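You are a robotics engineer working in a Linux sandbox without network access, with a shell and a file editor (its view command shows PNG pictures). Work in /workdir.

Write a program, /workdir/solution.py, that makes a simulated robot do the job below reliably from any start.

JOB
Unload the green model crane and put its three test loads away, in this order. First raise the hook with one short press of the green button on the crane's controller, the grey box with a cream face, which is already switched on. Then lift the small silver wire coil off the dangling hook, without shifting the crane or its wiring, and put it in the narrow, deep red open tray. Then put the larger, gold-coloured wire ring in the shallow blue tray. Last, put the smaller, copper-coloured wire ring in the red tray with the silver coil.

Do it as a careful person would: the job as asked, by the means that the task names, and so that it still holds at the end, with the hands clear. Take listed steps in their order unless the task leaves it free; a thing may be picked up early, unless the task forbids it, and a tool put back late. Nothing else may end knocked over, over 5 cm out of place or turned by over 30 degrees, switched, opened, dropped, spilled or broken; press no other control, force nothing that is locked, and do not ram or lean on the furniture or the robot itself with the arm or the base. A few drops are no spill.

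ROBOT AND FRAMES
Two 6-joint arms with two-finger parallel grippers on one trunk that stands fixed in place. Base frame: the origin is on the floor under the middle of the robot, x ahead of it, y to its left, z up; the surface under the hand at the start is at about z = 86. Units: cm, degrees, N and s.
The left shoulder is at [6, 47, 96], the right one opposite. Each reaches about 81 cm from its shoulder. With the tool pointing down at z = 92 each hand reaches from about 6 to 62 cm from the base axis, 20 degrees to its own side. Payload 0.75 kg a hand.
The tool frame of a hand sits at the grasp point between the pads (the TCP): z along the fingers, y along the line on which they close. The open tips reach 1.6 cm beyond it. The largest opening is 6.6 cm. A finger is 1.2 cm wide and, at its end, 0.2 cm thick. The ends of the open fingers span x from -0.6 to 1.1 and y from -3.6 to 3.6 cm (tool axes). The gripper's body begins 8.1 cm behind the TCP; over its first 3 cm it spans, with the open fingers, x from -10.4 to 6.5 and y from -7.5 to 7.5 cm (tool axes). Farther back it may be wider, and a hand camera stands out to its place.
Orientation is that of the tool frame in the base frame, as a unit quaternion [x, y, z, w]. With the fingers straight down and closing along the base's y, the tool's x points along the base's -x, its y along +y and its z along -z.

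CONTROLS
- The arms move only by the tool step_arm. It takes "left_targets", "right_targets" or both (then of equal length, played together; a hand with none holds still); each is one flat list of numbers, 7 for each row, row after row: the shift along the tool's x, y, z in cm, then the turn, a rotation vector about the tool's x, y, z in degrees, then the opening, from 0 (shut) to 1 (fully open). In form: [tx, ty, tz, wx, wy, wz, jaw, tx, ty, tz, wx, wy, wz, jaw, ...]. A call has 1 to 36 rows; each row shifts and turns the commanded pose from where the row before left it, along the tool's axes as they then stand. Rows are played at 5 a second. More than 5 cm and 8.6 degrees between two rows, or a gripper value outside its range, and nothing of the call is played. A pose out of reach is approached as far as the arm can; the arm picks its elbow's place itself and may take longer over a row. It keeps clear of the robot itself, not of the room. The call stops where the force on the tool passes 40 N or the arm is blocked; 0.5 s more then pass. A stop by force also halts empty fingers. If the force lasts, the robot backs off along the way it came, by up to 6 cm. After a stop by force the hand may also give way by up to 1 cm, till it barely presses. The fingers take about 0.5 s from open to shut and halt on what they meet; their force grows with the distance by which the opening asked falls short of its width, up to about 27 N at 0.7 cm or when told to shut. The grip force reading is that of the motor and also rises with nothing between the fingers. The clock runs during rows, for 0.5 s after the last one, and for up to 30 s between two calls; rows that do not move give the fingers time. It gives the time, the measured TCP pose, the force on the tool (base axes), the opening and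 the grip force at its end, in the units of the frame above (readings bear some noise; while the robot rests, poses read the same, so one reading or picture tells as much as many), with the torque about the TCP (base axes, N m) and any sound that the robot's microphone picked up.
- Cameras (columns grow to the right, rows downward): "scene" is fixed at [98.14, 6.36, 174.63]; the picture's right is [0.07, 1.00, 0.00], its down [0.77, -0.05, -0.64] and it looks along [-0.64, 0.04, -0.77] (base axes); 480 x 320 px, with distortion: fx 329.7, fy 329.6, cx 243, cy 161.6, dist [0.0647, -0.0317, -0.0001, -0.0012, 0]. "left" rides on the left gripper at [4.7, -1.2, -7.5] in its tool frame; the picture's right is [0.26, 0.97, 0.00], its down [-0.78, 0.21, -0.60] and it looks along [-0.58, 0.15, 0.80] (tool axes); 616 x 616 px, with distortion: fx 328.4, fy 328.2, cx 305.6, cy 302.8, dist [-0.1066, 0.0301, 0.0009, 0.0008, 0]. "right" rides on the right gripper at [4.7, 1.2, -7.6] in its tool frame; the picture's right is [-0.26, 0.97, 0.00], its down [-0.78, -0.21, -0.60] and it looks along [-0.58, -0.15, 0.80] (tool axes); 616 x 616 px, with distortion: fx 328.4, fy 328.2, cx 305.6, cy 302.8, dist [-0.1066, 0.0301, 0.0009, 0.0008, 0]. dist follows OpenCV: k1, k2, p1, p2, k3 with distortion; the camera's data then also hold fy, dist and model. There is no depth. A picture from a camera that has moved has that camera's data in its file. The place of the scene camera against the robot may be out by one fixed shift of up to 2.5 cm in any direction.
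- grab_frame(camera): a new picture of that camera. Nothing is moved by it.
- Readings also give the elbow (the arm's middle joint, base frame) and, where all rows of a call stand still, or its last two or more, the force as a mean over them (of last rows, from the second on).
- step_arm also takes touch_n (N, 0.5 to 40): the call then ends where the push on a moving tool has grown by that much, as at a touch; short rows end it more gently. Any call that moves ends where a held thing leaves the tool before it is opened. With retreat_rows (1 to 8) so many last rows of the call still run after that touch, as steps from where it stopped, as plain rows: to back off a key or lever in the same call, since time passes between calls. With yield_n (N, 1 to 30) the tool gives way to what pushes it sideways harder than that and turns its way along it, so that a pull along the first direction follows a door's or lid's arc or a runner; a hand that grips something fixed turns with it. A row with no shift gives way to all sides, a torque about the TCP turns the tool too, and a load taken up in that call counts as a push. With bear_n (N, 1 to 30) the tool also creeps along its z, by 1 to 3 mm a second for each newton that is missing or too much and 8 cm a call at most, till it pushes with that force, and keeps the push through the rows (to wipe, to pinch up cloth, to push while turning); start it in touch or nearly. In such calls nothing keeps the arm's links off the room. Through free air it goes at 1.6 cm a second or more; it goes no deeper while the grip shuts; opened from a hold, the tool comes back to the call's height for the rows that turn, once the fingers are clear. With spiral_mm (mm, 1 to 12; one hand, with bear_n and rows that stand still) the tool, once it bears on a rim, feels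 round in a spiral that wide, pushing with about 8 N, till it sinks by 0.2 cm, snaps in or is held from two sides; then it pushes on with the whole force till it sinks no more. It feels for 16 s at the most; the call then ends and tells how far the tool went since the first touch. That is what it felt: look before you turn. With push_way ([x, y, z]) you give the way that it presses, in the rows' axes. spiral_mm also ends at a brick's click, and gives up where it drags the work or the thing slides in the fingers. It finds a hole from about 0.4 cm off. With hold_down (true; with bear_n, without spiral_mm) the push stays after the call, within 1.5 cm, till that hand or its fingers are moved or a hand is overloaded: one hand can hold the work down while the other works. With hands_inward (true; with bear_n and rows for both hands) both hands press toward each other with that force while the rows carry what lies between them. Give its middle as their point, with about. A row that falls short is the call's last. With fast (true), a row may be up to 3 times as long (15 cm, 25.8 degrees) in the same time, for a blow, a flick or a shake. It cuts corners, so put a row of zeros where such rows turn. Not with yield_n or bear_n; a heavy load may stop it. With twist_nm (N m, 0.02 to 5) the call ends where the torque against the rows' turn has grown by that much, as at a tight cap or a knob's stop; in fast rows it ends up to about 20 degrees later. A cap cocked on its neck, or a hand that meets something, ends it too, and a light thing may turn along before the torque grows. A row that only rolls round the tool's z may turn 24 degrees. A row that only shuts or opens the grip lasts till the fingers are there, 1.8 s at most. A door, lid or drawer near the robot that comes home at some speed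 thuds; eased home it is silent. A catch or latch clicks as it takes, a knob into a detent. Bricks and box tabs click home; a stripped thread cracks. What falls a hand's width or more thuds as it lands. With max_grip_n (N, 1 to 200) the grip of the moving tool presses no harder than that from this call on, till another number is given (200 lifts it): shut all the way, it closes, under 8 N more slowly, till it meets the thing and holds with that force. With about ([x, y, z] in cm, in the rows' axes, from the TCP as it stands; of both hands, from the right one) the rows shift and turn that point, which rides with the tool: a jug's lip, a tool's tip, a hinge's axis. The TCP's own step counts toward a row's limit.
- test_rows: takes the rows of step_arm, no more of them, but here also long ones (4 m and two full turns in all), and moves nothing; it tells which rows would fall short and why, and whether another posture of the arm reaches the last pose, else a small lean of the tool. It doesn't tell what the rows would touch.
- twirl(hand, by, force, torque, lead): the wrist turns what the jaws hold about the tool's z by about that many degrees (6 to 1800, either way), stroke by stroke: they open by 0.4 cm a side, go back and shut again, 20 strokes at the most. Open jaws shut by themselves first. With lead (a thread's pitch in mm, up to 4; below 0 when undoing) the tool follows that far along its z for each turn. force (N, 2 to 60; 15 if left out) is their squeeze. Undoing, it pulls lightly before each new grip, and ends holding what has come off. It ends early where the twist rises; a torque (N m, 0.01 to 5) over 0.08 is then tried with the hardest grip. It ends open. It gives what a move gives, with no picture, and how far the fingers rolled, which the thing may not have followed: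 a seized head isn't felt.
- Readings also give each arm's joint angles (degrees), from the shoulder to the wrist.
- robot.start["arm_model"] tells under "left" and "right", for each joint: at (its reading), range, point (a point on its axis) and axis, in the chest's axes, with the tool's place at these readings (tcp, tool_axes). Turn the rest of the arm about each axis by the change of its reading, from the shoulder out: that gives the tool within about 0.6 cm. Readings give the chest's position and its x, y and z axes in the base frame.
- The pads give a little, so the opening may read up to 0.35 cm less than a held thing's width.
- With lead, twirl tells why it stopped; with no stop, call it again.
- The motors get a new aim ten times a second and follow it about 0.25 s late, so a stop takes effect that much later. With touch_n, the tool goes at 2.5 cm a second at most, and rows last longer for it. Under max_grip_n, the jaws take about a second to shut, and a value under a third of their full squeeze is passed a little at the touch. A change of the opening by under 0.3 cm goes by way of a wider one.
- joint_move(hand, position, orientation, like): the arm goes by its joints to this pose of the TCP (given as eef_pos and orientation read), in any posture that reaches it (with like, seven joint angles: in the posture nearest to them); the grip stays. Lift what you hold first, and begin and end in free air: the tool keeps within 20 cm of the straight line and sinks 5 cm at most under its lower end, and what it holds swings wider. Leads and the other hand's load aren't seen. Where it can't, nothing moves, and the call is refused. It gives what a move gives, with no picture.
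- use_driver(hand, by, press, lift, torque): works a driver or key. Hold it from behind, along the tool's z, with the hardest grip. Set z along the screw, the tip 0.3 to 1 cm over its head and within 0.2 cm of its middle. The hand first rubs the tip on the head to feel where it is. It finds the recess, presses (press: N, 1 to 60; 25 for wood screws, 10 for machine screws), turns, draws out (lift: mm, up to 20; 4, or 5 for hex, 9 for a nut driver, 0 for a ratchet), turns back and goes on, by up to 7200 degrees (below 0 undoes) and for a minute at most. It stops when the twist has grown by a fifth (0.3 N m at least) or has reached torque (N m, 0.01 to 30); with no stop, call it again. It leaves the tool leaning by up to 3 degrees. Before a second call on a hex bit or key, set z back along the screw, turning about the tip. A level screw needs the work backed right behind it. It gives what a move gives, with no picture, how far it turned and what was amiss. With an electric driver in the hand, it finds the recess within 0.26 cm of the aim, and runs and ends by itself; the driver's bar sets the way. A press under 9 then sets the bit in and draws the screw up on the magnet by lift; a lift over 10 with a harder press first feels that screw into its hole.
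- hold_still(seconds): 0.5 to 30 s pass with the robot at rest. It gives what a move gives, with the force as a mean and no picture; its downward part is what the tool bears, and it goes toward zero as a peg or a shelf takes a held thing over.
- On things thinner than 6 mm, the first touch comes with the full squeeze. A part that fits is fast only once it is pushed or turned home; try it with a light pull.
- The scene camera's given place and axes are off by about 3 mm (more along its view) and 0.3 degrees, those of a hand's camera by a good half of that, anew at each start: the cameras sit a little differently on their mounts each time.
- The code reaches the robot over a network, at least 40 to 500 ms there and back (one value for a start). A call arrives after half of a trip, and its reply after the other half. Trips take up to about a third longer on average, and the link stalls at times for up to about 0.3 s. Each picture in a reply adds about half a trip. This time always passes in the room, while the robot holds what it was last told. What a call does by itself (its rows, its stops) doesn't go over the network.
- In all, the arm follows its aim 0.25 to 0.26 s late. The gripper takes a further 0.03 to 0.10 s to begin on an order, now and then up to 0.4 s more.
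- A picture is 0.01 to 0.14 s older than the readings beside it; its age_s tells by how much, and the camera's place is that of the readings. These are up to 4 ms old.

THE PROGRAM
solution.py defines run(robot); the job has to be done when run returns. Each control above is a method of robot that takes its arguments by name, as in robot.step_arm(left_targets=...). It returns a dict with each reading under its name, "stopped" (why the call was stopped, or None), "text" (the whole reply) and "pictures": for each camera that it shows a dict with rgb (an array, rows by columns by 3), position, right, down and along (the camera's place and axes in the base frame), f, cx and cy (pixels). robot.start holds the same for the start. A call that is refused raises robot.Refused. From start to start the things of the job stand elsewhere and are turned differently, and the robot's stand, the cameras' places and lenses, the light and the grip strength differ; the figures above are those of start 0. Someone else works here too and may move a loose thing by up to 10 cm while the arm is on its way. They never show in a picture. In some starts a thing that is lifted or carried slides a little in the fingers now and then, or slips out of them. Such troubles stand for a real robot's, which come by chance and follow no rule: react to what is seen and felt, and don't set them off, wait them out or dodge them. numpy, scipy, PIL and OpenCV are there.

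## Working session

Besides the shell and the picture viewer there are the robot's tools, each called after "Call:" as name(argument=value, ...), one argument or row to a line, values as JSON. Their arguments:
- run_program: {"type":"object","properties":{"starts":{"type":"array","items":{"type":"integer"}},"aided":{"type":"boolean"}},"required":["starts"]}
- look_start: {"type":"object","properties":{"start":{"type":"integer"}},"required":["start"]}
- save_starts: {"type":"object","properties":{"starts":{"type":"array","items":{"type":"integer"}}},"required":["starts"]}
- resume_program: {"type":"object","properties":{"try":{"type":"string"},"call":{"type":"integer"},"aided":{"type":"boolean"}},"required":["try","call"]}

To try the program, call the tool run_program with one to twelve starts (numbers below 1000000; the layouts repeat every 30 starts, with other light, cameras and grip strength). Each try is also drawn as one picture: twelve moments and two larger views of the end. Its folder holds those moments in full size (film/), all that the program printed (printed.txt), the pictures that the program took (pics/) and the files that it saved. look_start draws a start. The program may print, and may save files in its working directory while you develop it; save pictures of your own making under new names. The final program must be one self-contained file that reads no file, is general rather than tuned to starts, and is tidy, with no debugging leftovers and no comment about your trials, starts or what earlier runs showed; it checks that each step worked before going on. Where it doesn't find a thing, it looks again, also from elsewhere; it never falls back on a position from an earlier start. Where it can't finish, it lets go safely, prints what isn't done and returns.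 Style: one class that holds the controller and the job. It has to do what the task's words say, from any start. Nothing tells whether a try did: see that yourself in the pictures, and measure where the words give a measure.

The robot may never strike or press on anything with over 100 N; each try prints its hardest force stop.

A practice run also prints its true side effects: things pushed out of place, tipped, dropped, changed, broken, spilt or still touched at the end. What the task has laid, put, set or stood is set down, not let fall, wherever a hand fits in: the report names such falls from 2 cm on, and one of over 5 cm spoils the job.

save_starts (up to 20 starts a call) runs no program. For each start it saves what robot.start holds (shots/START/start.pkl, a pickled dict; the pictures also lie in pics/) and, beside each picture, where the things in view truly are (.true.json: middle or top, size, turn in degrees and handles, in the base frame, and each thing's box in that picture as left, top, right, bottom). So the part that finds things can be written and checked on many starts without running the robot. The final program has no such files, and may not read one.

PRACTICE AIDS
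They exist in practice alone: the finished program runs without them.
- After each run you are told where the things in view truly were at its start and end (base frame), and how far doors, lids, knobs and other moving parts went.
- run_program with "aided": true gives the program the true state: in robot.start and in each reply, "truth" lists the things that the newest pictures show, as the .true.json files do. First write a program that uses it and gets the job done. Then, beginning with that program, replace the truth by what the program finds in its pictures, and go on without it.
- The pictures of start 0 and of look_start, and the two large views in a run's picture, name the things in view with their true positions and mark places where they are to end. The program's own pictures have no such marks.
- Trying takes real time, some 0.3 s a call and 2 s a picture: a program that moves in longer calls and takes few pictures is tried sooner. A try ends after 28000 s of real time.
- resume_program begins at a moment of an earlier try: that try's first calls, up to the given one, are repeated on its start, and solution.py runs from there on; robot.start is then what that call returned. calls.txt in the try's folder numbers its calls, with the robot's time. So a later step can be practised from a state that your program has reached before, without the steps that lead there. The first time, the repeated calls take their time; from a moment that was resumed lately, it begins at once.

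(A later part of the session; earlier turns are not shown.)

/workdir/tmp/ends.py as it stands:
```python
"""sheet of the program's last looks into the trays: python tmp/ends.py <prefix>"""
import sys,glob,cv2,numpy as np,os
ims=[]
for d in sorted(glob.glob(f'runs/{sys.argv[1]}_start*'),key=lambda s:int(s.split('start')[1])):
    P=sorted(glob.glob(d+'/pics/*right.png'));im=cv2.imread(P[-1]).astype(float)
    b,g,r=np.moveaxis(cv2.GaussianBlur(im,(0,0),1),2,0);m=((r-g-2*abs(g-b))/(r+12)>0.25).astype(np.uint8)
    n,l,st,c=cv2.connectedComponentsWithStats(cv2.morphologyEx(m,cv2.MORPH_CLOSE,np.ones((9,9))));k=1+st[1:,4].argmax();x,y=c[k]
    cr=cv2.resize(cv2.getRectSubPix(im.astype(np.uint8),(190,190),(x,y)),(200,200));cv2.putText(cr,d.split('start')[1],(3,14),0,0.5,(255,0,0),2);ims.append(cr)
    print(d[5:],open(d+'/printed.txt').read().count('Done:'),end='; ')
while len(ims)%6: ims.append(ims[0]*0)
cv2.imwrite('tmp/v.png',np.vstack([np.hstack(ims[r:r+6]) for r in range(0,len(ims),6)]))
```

```bash
cd /workdir; python tmp/ends.py 035; sed -n 985,1462p solution.py
```

```text
035_start190 4; 035_start191 4; 035_start192 4; 035_start193 4; 035_start194 4; 035_start195 4; 035_start196 4; 035_start197 4; 035_start198 4; 035_start199 4;                 options.append((merit, (position, turn), opening))
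        for _, pose, opening in sorted(options, key=lambda option: -option[0]):
            if self.reaches(arm, pose) and self.reaches(arm, (pose[0] + 3.5 * UP, pose[1])):
                return pose, opening
        raise RuntimeError(f"the fingers cannot get at the {name} load")

    def load_points(self):
        """Points on the outline of the held load, in the tool frame."""
        held, circle = self.held, level(np.arange(0, 360, 15))
        axes = np.array([held.eye, np.cross(held.normal, held.eye), held.normal])
        radius = LOADS[held.name]
        faces = [radius * circle + side * LOAD_THICKNESS / 2 * UP for side in (1, -1)]
        eye = [radius + EYE_RADIUS, 0, 0] + EYE_RADIUS * circle[::2]
        return held.middle + np.vstack(faces + [eye]) @ axes

    def plan_release(self, tray, drop):
        """The pose that holds the load a drop over the tray's floor with most room to the walls.

        A load that is held on edge is tipped, with room left for it to come down flat.
        """
        arm, held, place = self.right, self.held, self.things[tray]
        length, width, height = TRAYS[tray]
        axes, floor = level(np.array([place[2], place[2] + 90])), BENCH + TRAY_FLOOR
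        room = np.array([length, width]) / 2 - TRAY_WALL
        bearing, load = self.bearing(arm, np.r_[place[:2], BENCH]), self.load_points()
        fingers = self.finger_corners(np.arange(0, 3.1, 0.25), held.release).reshape(-1, 3)
        on_edge, options = abs(held.normal[1]) > 0.5, []
        for heading, lean, roll in product(range(-120, 121, 6), range(0, 57, 7),
                                           (-20, 0, 20) if on_edge else (0,)):
            turn = rot(-lean * level(bearing + 90)) @ aim(bearing + heading, 90) @ rot([roll, 0, 0])
            parts, tips, normal = load @ turn.T, fingers @ turn.T, turn @ held.normal
            lift = max(floor + drop - parts[:, 2].min(), floor + 0.15 - tips[:, 2].min())
            slope = np.degrees(np.arccos(abs(normal[2])))
            footprint = [parts, tips[tips[:, 2] + lift < BENCH + height + 0.2]]
            if on_edge:
                foot = parts[parts[:, 2].argmin()]
                footprint.append((parts - foot) @ rot(
                    slope * np.sign(normal[2]) * level(heading_of(normal) - 90)).T + foot)
            span = np.vstack(footprint) @ axes.T
            margin = (room - np.ptp(span, axis=0) / 2).min()
            position = np.r_[place[:2], lift] - (span.min(0) + span.max(0)) / 2 @ axes
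            merit = (min(margin, 0.8) - lean / 150 - abs(heading) / 1500
                     - self.stretch(arm, (position, turn)) / 25
                     - (max(slope - 72, 0) / 30 if on_edge else slope / 250))
            if margin > -0.3:
                options.append((merit, (position, turn)))
        points = self.obstacles(arm, but=tray)
        for wanted in (1.8, 0.5):
            for _, pose in sorted(options, key=lambda option: -option[0]):
                above = (pose[0] + 3 * UP, pose[1])
                if (self.reaches(arm, above) and self.reaches(arm, pose) and min(
                        self.clearance((pose[0] + lift * UP, pose[1]), held.release, points) + extra
                        for lift, extra in ((0, 1.3), (1.5, 0.3), (3, 0))) > wanted):
                    return pose
        raise RuntimeError(f"the hand cannot bring the load into the {tray} tray")

    # ---------------------------------------------------------------- searching

    @staticmethod
    def station(x, y, z, heading, pitch):
        return np.array([x, y, z], float), aim(heading, pitch)

    def park(self, arm):
        goal = self.station(*STATIONS[arm.name][0])
        if apart(self.pose(arm), goal)[0] > 3:
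            self.travel(arm, goal)

    def survey(self):
        """Look over the bench with both hands, which also calibrates the arms and cameras."""
        self.park(self.left)
        for arm in (self.right, self.left):
            self.set_opening(arm, FULL_OPENING)
            for station in STATIONS[arm.name]:
                self.glide(arm, self.station(*station), speed=3.5)
                self.look(arm)
            self.calibrate_mount(arm)
        for name in (*TRAYS, "gold", "copper"):
            places = (self.spot(name, view) for view in self.views[::-1])
            place = next((place for place in places if place is not None), None)
            if place is not None:
                self.things[name] = place

    def sweep(self, arm):
        """Yield views of the whole bench within an arm's reach."""
        side = np.sign(arm.points[1][1])
        for (x, y), heading in product(SWEEP, (20, -25)):
            position = np.array([x, side * y, BENCH + 18])
            view = self.visit(arm, [(position, aim(self.bearing(arm, position) + heading, pitch))
                                    for pitch in (88, 75, 62)])
            if view:
                yield view

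    def spot(self, name, view, guess=None):
        return (self.spot_tray if name in TRAYS else self.spot_ring)(name, view, guess)

    def look_down(self, place, distance, heading=0):
        """Look at a place on the bench with the right hand, from about straight above it."""
        target = np.r_[place[:2], BENCH]
        bearing = self.bearing(self.right, target) + heading
        poses = [self.hover(target, aim(bearing + turn, pitch), far, 0.25 * far + 1.5)
                 for pitch, far, turn in product((88, 76, 64, 52), (distance, distance + 4), (0, 35, -35))]
        return self.visit(self.right, poses)

    def views_of(self, name):
        """Yield views of where a thing was last, then of its surroundings, then of the bench."""
        last = self.things.get(name)
        if last is not None:
            looks = [((0, 0), 7, 0), ((0, 0), 14, 60), ((0, 0), 14, -60)]
            looks += [(7 * level(heading)[:2], 12, heading / 4) for heading in (0, 90, 180, -90)]
            for shift, distance, heading in looks:
                view = self.look_down(last[:2] + shift, distance, heading)
                if view:
                    yield view
        yield from self.sweep(self.right)

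    def locate(self, name):
        """Find a tray or a load that lies on the bench, and measure its place from close by."""
        for view in self.views_of(name):
            place = self.spot(name, view)
            if place is not None and np.linalg.norm(np.r_[place[:2], BENCH] - view.camera[0]) > 19:
                view = self.look_down(place, 7)
                place = self.spot(name, view) if view else None
            if place is not None:
                self.things[name] = place
                return place
        raise RuntimeError(f"the {name} {kind(name)} is nowhere to be seen")

    def notice_trays(self, view):
        """Take note of a tray that shows in a view where none was known to be."""
        for name in TRAYS:
            place, known = self.spot_tray(name, view), self.things.get(name)
            if place is not None and (known is None or np.linalg.norm(place[:2] - known[:2]) > 1.5):
                self.things[name] = place

    def first_sight(self, arm, spot, name):
        """A rough place of the button or the hook block, from more views if need be."""
        place, more = spot(self.views), self.sweep(arm)
        while place is None:
            if next(more, None) is None:
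                raise RuntimeError(f"the {name} is nowhere to be seen")
            place = spot(self.views[-6:])
        return place

    # ---------------------------------------------------------------- the crane

    def study_hook(self):
        """Measure the hook's place and the way it opens, and see whether the coil hangs on it."""
        arm, views, block = self.right, [], None
        if "block" not in self.things:
            self.things["block"] = self.first_sight(arm, self.spot_block, "crane's hook")
        self.set_opening(arm, 3.5)
        bearing = self.bearing(arm, self.things["block"])
        for turns in ((-32, -12, 24, 6), (-24, 32, 14, -4)):
            for turn in turns:
                hook, slant = self.things["block"] - UP, aim(bearing + turn, 40)
                view = self.visit(arm, [self.hover(hook, slant, far) for far in (9, 11, 13, 16)])
                views += [view] if view else []
            block = self.spot_block(views) if len(views) >= 3 else None
            if block is not None:
                self.things["block"], self.hook_heading = block, self.coil_heading(views, block)
                if self.hook_heading is not None:
                    return
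        if block is None:
            raise RuntimeError("the crane's hook cannot be made out")
        self.coil_hangs = False

    def aim_at_button(self):
        """Measure the green button from close by; return the pose that just touches it."""
        arm = self.left
        button = self.first_sight(arm, self.spot_button, "green button")
        for _ in range(3):
            self.set_opening(arm, FULL_OPENING)
            bearing = self.bearing(arm, button)
            pitches = [pitch for pitch in (70, 62, 54, 46) if all(
                self.reaches(arm, (button + lift * UP, aim(bearing, pitch))) for lift in (0, 5))]
            if not pitches:
                raise RuntimeError("the green button is out of reach")
            pitch = min(pitches, key=lambda pitch: self.stretch(arm, (button, aim(bearing, pitch))))
            views = [self.visit(arm, [self.hover(button, aim(bearing + turn, pitch - 5), far)
                                      for far in (7, 10)]) for turn in (25, -25)]
            self.set_opening(arm, 0, rows=3)
            views.append(self.visit(arm, [self.hover(button, aim(bearing, pitch), 5.5, 1.5)]))
            found = self.spot_button([view for view in views if view])
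            if found is not None and np.linalg.norm(found - button) < 1.5:
                turn = aim(bearing, pitch)
                return found - turn @ [TIP_NEAR, 0, TIP_Z], turn
            if found is None:
                self.set_opening(arm, FULL_OPENING)
                found = self.first_sight(arm, lambda views: self.spot_button(views[-3:]), "green button")
            button = found
        raise RuntimeError("the green button cannot be made out")

    def block_shift(self):
        """How far from its resting place the right camera sees the hook block, or None."""
        for _ in range(3):
            view = self.look(self.right)
            block = self.track_block(view, self.things["block"])
            if block is not None:
                return block - self.things["block"]
        return None

    def raise_hook(self):
        """Press the green button once; only a press that moved nothing is repeated, deeper.

        The push slants a little toward the robot, as the fingertips slide forward under load.
        """
        arm = self.left
        self.study_hook()
        for overshoot in (1.5, 2.0, 2.5):
            position, turn = self.aim_at_button()
            self.settle(arm, (position + 1.6 * UP, turn), 0.2)
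            self.glide(arm, (position + 0.7 * UP, turn), speed=0.4, free=False)
            start, lean = arm.command
            push = -UP - 0.14 * level(self.bearing(arm, position))
            pressed = (start + position - self.pose(arm)[0] + overshoot * push, lean)
            released = (pressed[0] + 4.5 * UP, lean)
            try:
                self.play(arm, [blend(arm.command, pressed, 0.5)] + [pressed] * 5 + [released] * 4)
            except InterruptedError as trouble:
                print(f"The press was cut short: {trouble}")
            self.glide(arm, (position + 5 * UP, turn))
            height, shift = self.things["block"][2], self.block_shift()
            if shift is None:
                self.study_hook()
            else:
                self.things["block"][2] += shift[2]
            if self.things["block"][2] > height + 0.3:
                return
        raise RuntimeError("the hook does not rise")

    def watch_hook(self):
        """Park the left camera where it sees the hook block; return that view, or None."""
        arm = self.left
        self.set_opening(arm, 5)
        for turn in (22, 8, 34, -8):
            hook = self.things["block"] - UP
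            view = self.visit(arm, [self.hover(hook, aim(self.bearing(arm, hook) + turn, pitch), far)
                                    for far in (13, 17, 21, 26) for pitch in (42, 30)])
            if view and self.track_block(view, self.things["block"]) is not None:
                return view
        return None

    def hook_is_free(self, before):
        """Whether the hook block hangs at its resting place, or swings through it.

        With an earlier view of the parked left camera, that view shows the resting place. It
        takes the new view's error, so that the map's drift between the two drops out.
        """
        for _ in range(4):
            self.set_opening(self.right, 0)
            self.check_grip()
            view = self.look(self.left if before else self.right)
            rest = self.things["block"]
            block = self.track_block(view, rest)
            if before:
                before.error = view.error.copy()
                self.place_view(before)
                rest = self.track_block(before, rest)
            if block is not None and rest is not None and np.linalg.norm((block - rest)[:2]) < 0.6:
                return True
        return False

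    def pinch_coil(self):
        """Close the right fingers on the flat faces of the hanging coil."""
        arm, points = self.right, self.obstacles(self.right, but="block")
        coil = self.things["block"] - COIL_BELOW_BLOCK * UP
        middle = np.array([0.03, 0, TIP_Z - 0.1])
        bearing = self.bearing(arm, coil)
        along = bearing + wrap(2 * (self.hook_heading + 90 - bearing)) / 2
        for twist, pitch in product(range(0, 49, 6), (38, 44)):
            turn = aim(along + twist * np.sign(bearing - along), pitch)
            pose = (coil - turn @ middle, turn)
            if self.reaches(arm, (pose[0] + UP, turn)) and self.clearance(pose, 2.0, points) > 0.5:
                break
        else:
            raise RuntimeError("the coil is out of reach")
        self.travel(arm, self.hover(*pose, 4.5))
        shift = self.block_shift()
        if shift is None or np.linalg.norm(shift) > 0.7:
            raise InterruptedError("the hook is not where it was")
        coil = self.things["block"] + shift - COIL_BELOW_BLOCK * UP
        pose = (coil - turn @ middle, turn)
        self.set_opening(arm, 2.0)
        self.settle(arm, self.hover(*pose, 1.9), 0.2)
        self.settle(arm, pose, 0.15, speed=0.5)
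        self.set_opening(arm, 0, rows=6, max_grip_n=GRIP_FORCE)
        position, turn = self.pose(arm)
        middle, eye = (coil - position) @ turn * [1, 0, 1], UP @ turn * [1, 0, 1]
        self.held = SimpleNamespace(name="silver", middle=middle, eye=eye / np.linalg.norm(eye),
                                    normal=np.array([0.0, 1, 0]), width=LOAD_THICKNESS, release=1.3)
        self.check_grip()

    def unhook(self):
        """Lift the coil's eye sideways over the hook's tip, and see that the hook stays behind.

        The left camera shows that after a short way; the right one only from farther back.
        """
        arm, before = self.right, self.watch_hook()
        self.pinch_coil()
        position, turn = self.pose(arm)
        side = turn[:, 1] * np.sign(turn[:, 1] @ level(self.hook_heading))
        back = -level(heading_of(turn[:, 2]))
        for aside, lift in ((1.5, 1.15), (1.5, 1.5), (-1.5, 1.15)):
            off = position + aside * side + lift * UP
            self.glide(arm, (off, turn), speed=0.15, free=False)
            self.glide(arm, (off + (1.6 if before else 5) * back, turn), speed=0.3)
            if self.hook_is_free(before):
                self.coil_hangs = False
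                self.glide(arm, (off + 5 * back, turn), speed=1.0)
                return
            self.glide(arm, (off, turn), (position, turn), speed=0.3)
        raise InterruptedError("the coil does not come off the hook")

    # ---------------------------------------------------------------- the loads

    def gripping(self):
        """Whether the fingers stand as wide as the held load is."""
        return max(0.12, self.held.width - 0.55) < self.width(self.right) < self.held.width + 0.5

    def check_grip(self):
        if not self.gripping():
            raise InterruptedError(f"the {self.held.name} load is not in the fingers")

    def aim_at(self, name, approach):
        """Approach a tray or a load and look again, till it lies where the hand was aimed.

        Returns the pose that approach() aimed for, corrected by the last look. Where the hand
        hides or shades the thing, two like sightings from farther off will do.
        """
        steady = False
        for _ in range(5):
            aimed = self.things[name]
            position, turn = approach()
            view, known = self.look(self.right), self.things[name]
            seen = self.spot(name, view, known)
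            if seen is None and not steady:
                steady = np.linalg.norm(self.locate(name)[:2] - known[:2]) < 0.4
                continue
            seen = self.things[name] = known if seen is None else seen
            miss = seen - aimed
            if np.linalg.norm(miss[:2]) < 0.6 and (name in LOADS or abs(miss[2]) < 4):
                self.things[name] = np.r_[seen[:2], aimed[2]]
                return position + miss * [1, 1, 0], turn
        raise InterruptedError(f"the {name} {kind(name)} does not keep still")

    def pick(self, name):
        """Grip a load that lies flat across its diameter, with the fingertips on the bench."""
        arm = self.right

        def approach():
            self.notice_trays(self.views[-1])
            pose, opening = self.plan_grasp(name)
            self.set_opening(arm, opening)
            self.travel(arm, (pose[0] + 3 * UP, pose[1]))
            return pose
        self.set_opening(arm, 5)
        self.locate(name)
        position, turn = self.aim_at(name, approach)
        self.settle(arm, (position + 0.8 * UP, turn))
        self.glide(arm, (position - 0.35 * UP, turn), speed=0.3, free=False)
        self.set_opening(arm, 0, rows=6, max_grip_n=GRIP_FORCE)
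        place, (at, turn) = self.things[name], self.pose(arm)
        middle = np.r_[place[:2] - at[:2], BENCH + LOAD_THICKNESS / 2 - position[2]] @ turn
        eye = level(place[2]) @ turn
        extra = np.clip((self.width(arm) + PAD_GIVE) / 2 - LOADS[name], 0, EYE_RADIUS)
        middle[1], width = -extra * np.sign(eye[1]), 2 * (LOADS[name] + extra)
        self.held = SimpleNamespace(name=name, middle=middle, eye=eye, normal=UP @ turn,
                                    width=width, release=width + 0.4)
        self.check_grip()
        self.glide(arm, (at + 3.3 * UP, turn), speed=0.8)
        self.check_grip()

    def put(self, tray):
        """Carry the held load over a tray, lower it as far as the fingers fit in and let go."""
        arm = self.right
        drop = 0.9 if tray == "red" and self.held.width > 1 else 0.15

        def approach():
            pose = self.plan_release(tray, drop)
            self.travel(arm, (pose[0] + (3.0 - drop) * UP, pose[1]), speed=2.2)
            self.check_grip()
            return pose
        if tray not in self.things:
            self.locate(tray)
        position, turn = self.aim_at(tray, approach)
        self.settle(arm, (position + (TRAYS[tray][2] + 0.1 - drop) * UP, turn))
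        self.settle(arm, (position, turn), 0.16, speed=0.4)
        self.check_grip()
        self.set_opening(arm, self.held.release, rows=4)
        self.things[self.held.name], self.held = self.things[tray].copy(), None
        self.glide(arm, (position + 3.5 * UP, turn), speed=0.5)

    def lies_in(self, name, tray):
        """Whether the load shows inside the tray, clear of its rim."""
        self.set_opening(self.right, 5)
        place = self.locate(tray)
        area, middle = self.wire_in_tray(name, tray, self.views[-1])
        return area > 0.7 and self.tray_gap(tray, place, middle) < -0.7

    def recover(self):
        """After a stop or a slip: remember where a lost load fell, and back the right hand off."""
        arm = self.right
        self.set_opening(arm, arm.opening, rows=4)
        position, turn = self.pose(arm)
        if self.held and (self.coil_hangs or not self.gripping()):
            self.things[self.held.name] = np.r_[(position + turn @ self.held.middle)[:2], 0]
            self.set_opening(arm, self.held.release)
            self.held = None
        if self.coil_hangs:
            self.glide(arm, self.hover(position, turn, 4), speed=0.8)
        elif position[2] < BENCH + 5:
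            self.glide(arm, (np.r_[position[:2], BENCH + 5], turn), speed=0.8)

    def stow(self, name, tray):
        """Bring a load into its tray; after a slip or a stop, find it again and go on."""
        for attempt in range(8):
            try:
                if attempt and self.coil_hangs:
                    self.park(self.left)
                    self.study_hook()
                if self.coil_hangs:
                    self.unhook()
                self.park(self.left)
                if not self.held:
                    if attempt and self.lies_in(name, tray):
                        return
                    self.pick(name)
                self.put(tray)
                if self.lies_in(name, tray):
                    return
            except InterruptedError as trouble:
                print(f"Looking again: {trouble}")
                self.recover()
        raise RuntimeError("too many attempts failed")

    def let_go(self):
        """Lay a load that is still in the fingers on a free spot of the bench."""
        arm = self.right
        self.recover()
        if not self.held:
            return
        position, points = self.pose(arm)[0], self.obstacles(arm)
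        turn = aim(self.bearing(arm, position), 90 if self.held.width > 1 else 70)
        lowest = (np.vstack([self.load_points(), [TIP_NEAR, 0, TIP_Z]]) @ turn.T)[:, 2].min()
        for distance, heading in product((0, 4, 8), (0, 60, -60, 110, -110)):
            spot = np.r_[position[:2], BENCH + 0.2 - lowest] + distance * level(heading)
            clear = self.clearance((spot, turn), self.held.release, points) > 1
            if clear and self.reaches(arm, (spot, turn)):
                self.travel(arm, (spot + 3 * UP, turn))
                self.glide(arm, (spot, turn), speed=0.5)
                break
        self.set_opening(arm, self.held.release, rows=4)
        self.held = None
        self.recover()

    def run(self):
        """Do the steps in their order, then withdraw both hands."""
        steps = [("raise the hook", self.raise_hook)]
        steps += [(f"put the {name} load in the {tray} tray", partial(self.stow, name, tray))
                  for name, tray in (("silver", "red"), ("gold", "blue"), ("copper", "red"))]
        endings = [partial(self.park, self.right), partial(self.park, self.left)]
        try:
            self.survey()
            while steps:
                steps[0][1]()
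                print("Done:", steps.pop(0)[0])
        except Exception as trouble:
            print(f"Stopping: {trouble}. Not done:", "; ".join(words for words, _ in steps))
            endings.insert(0, self.let_go)
        for ending in endings:
            try:
                ending()
            except (RuntimeError, InterruptedError, self.robot.Refused) as trouble:
                print(f"Could not withdraw: {trouble}")


def run(robot):
    CraneJob(robot).run()
```

View /workdir/tmp/v.png

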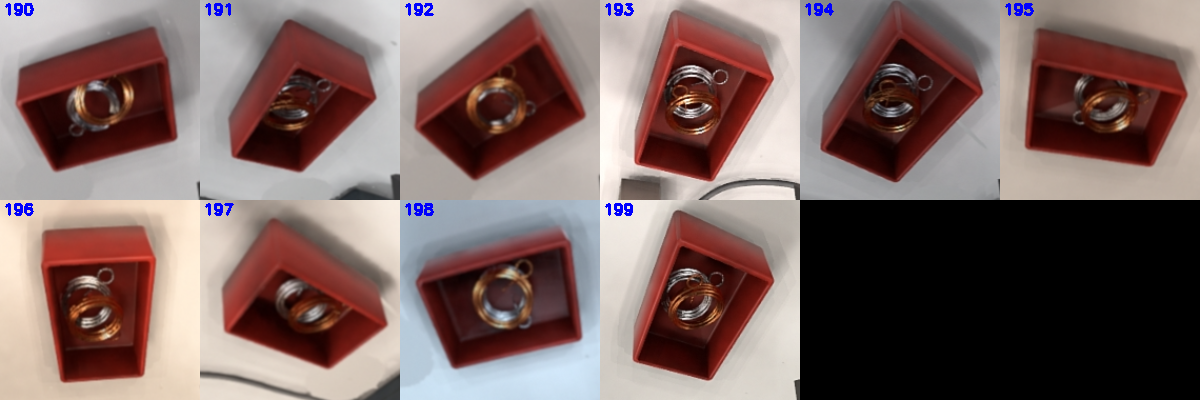

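View /workdir/runs/035_start197/film.png

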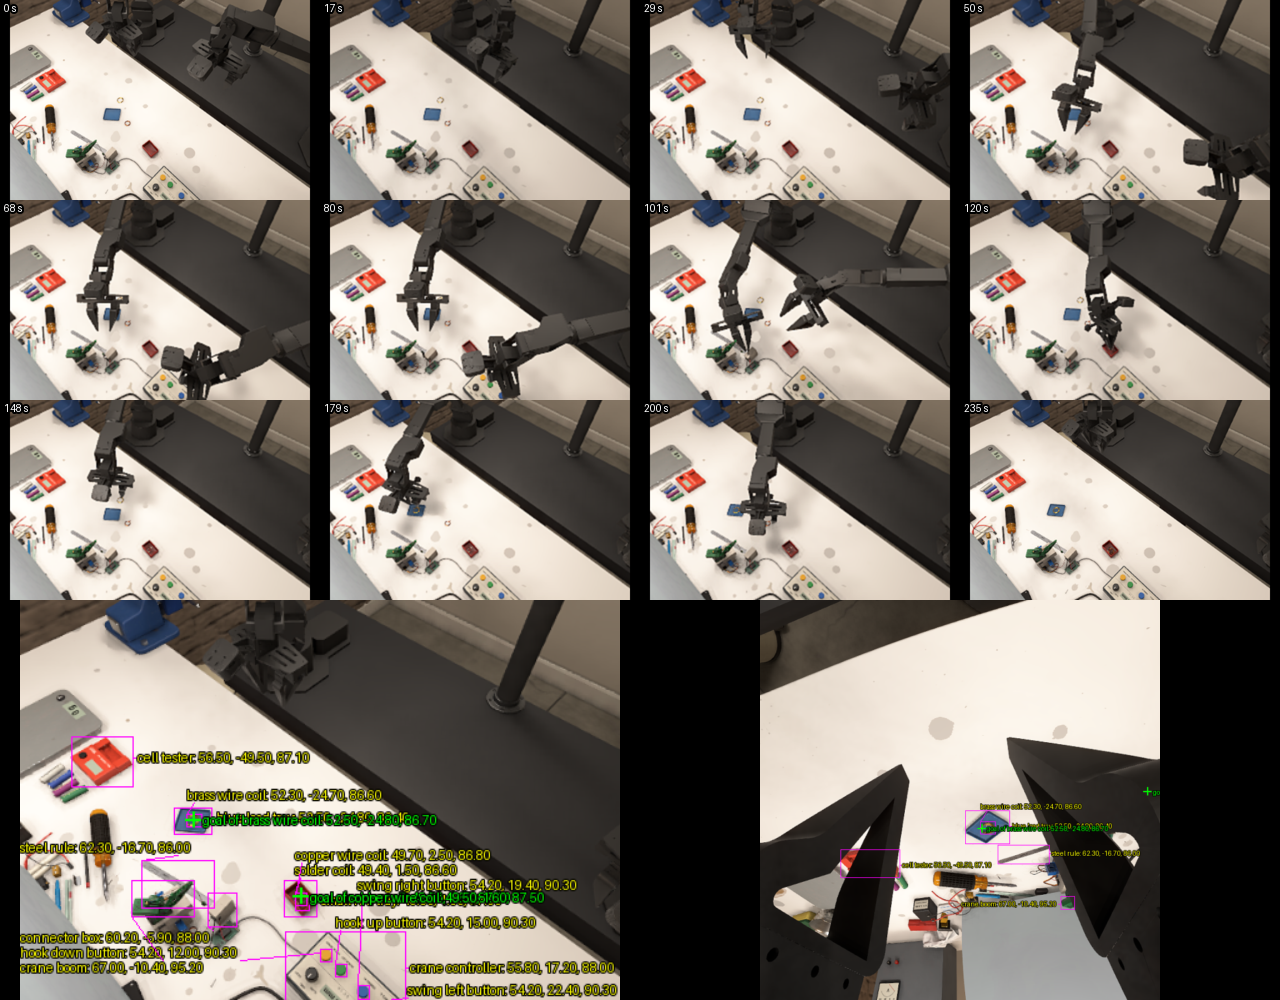

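View /workdir/runs/035_start195/film.png

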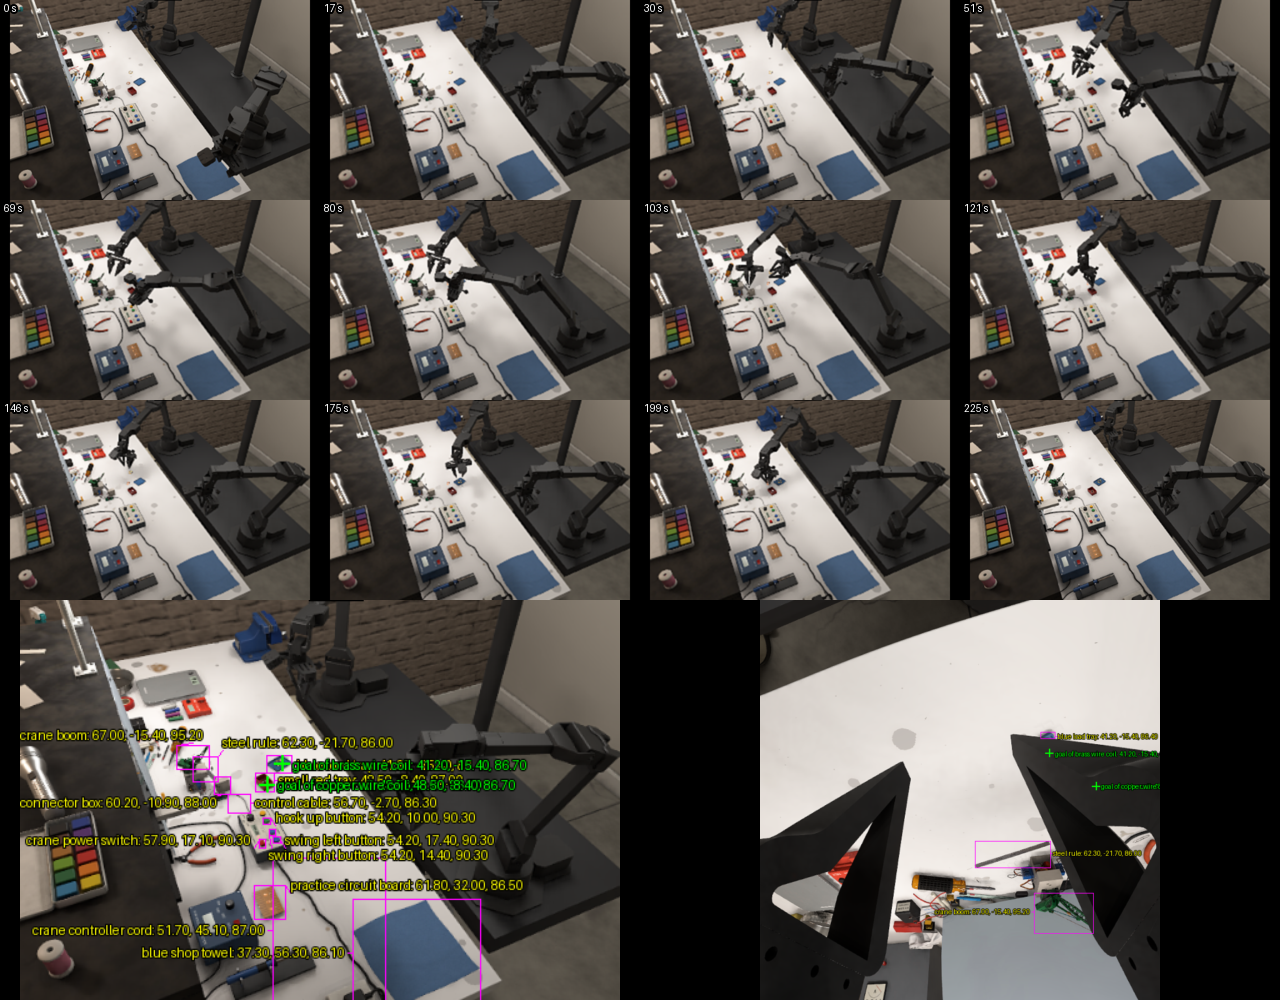

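```bash
cd /workdir; ls runs/035_start197/pics/*right.png | tail -14; sed -n '70,110p' runs/035_start197/calls.txt | cut -c1-150
cat > tmp/two.py <<'E'
import glob,cv2,numpy as np
P=sorted(glob.glob('runs/035_start197/pics/*right.png'))[-10:-2]
Q=sorted(glob.glob('runs/035_start195/pics/*right.png'))[-6:-2]
ims=[]
for p in P+Q:
    im=cv2.resize(cv2.imread(p),(330,330));cv2.putText(im,p.split('start')[1].replace('/pics/',' ')[:8],(3,16),0,0.6,(0,0,255),2);ims.append(im)
cv2.imwrite('tmp/v.png',np.vstack([np.hstack(ims[r:r+4]) for r in range(0,12,4)]))
E
python tmp/two.py
```

```text
runs/035_start197/pics/060_right.png
runs/035_start197/pics/066_right.png
runs/035_start197/pics/082_right.png
runs/035_start197/pics/092_right.png
runs/035_start197/pics/095_right.png
runs/035_start197/pics/099_right.png
runs/035_start197/pics/106_right.png
runs/035_start197/pics/108_right.png
runs/035_start197/pics/111_right.png
runs/035_start197/pics/119_right.png
runs/035_start197/pics/122_right.png
runs/035_start197/pics/126_right.png
runs/035_start197/pics/138_right.png
runs/035_start197/pics/148_right.png
70 132.8 s step_arm
71 139.2 s step_arm
72 139.3 s grab_frame
73 141.6 s step_arm
74 144.8 s step_arm
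75 144.8 s grab_frame
76 148.4 s step_arm
77 150.1 s step_arm
78 150.2 s grab_frame
79 153.2 s step_arm
80 155.2 s step_arm
81 158.0 s step_arm
82 160.4 s step_arm
83 162.8 s step_arm
84 162.9 s grab_frame
85 165.6 s step_arm
86 165.7 s grab_frame
87 169.1 s step_arm
88 169.2 s grab_frame
89 172.1 s step_arm
90 173.9 s step_arm
91 175.7 s step_arm
92 178.8 s step_arm
93 180.0 s step_arm
94 181.6 s step_arm
95 181.7 s grab_frame
96 183.4 s step_arm
97 185.9 s step_arm
98 186.0 s grab_frame
99 189.5 s step_arm
100 191.4 s step_arm
101 191.4 s grab_frame
102 194.7 s step_arm
103 196.1 s step_arm
104 197.5 s step_arm
105 198.9 s step_arm
106 200.2 s step_arm
107 202.1 s step_arm
108 204.8 s step_arm
109 207.3 s step_arm
110 212.1 s step_arm
```

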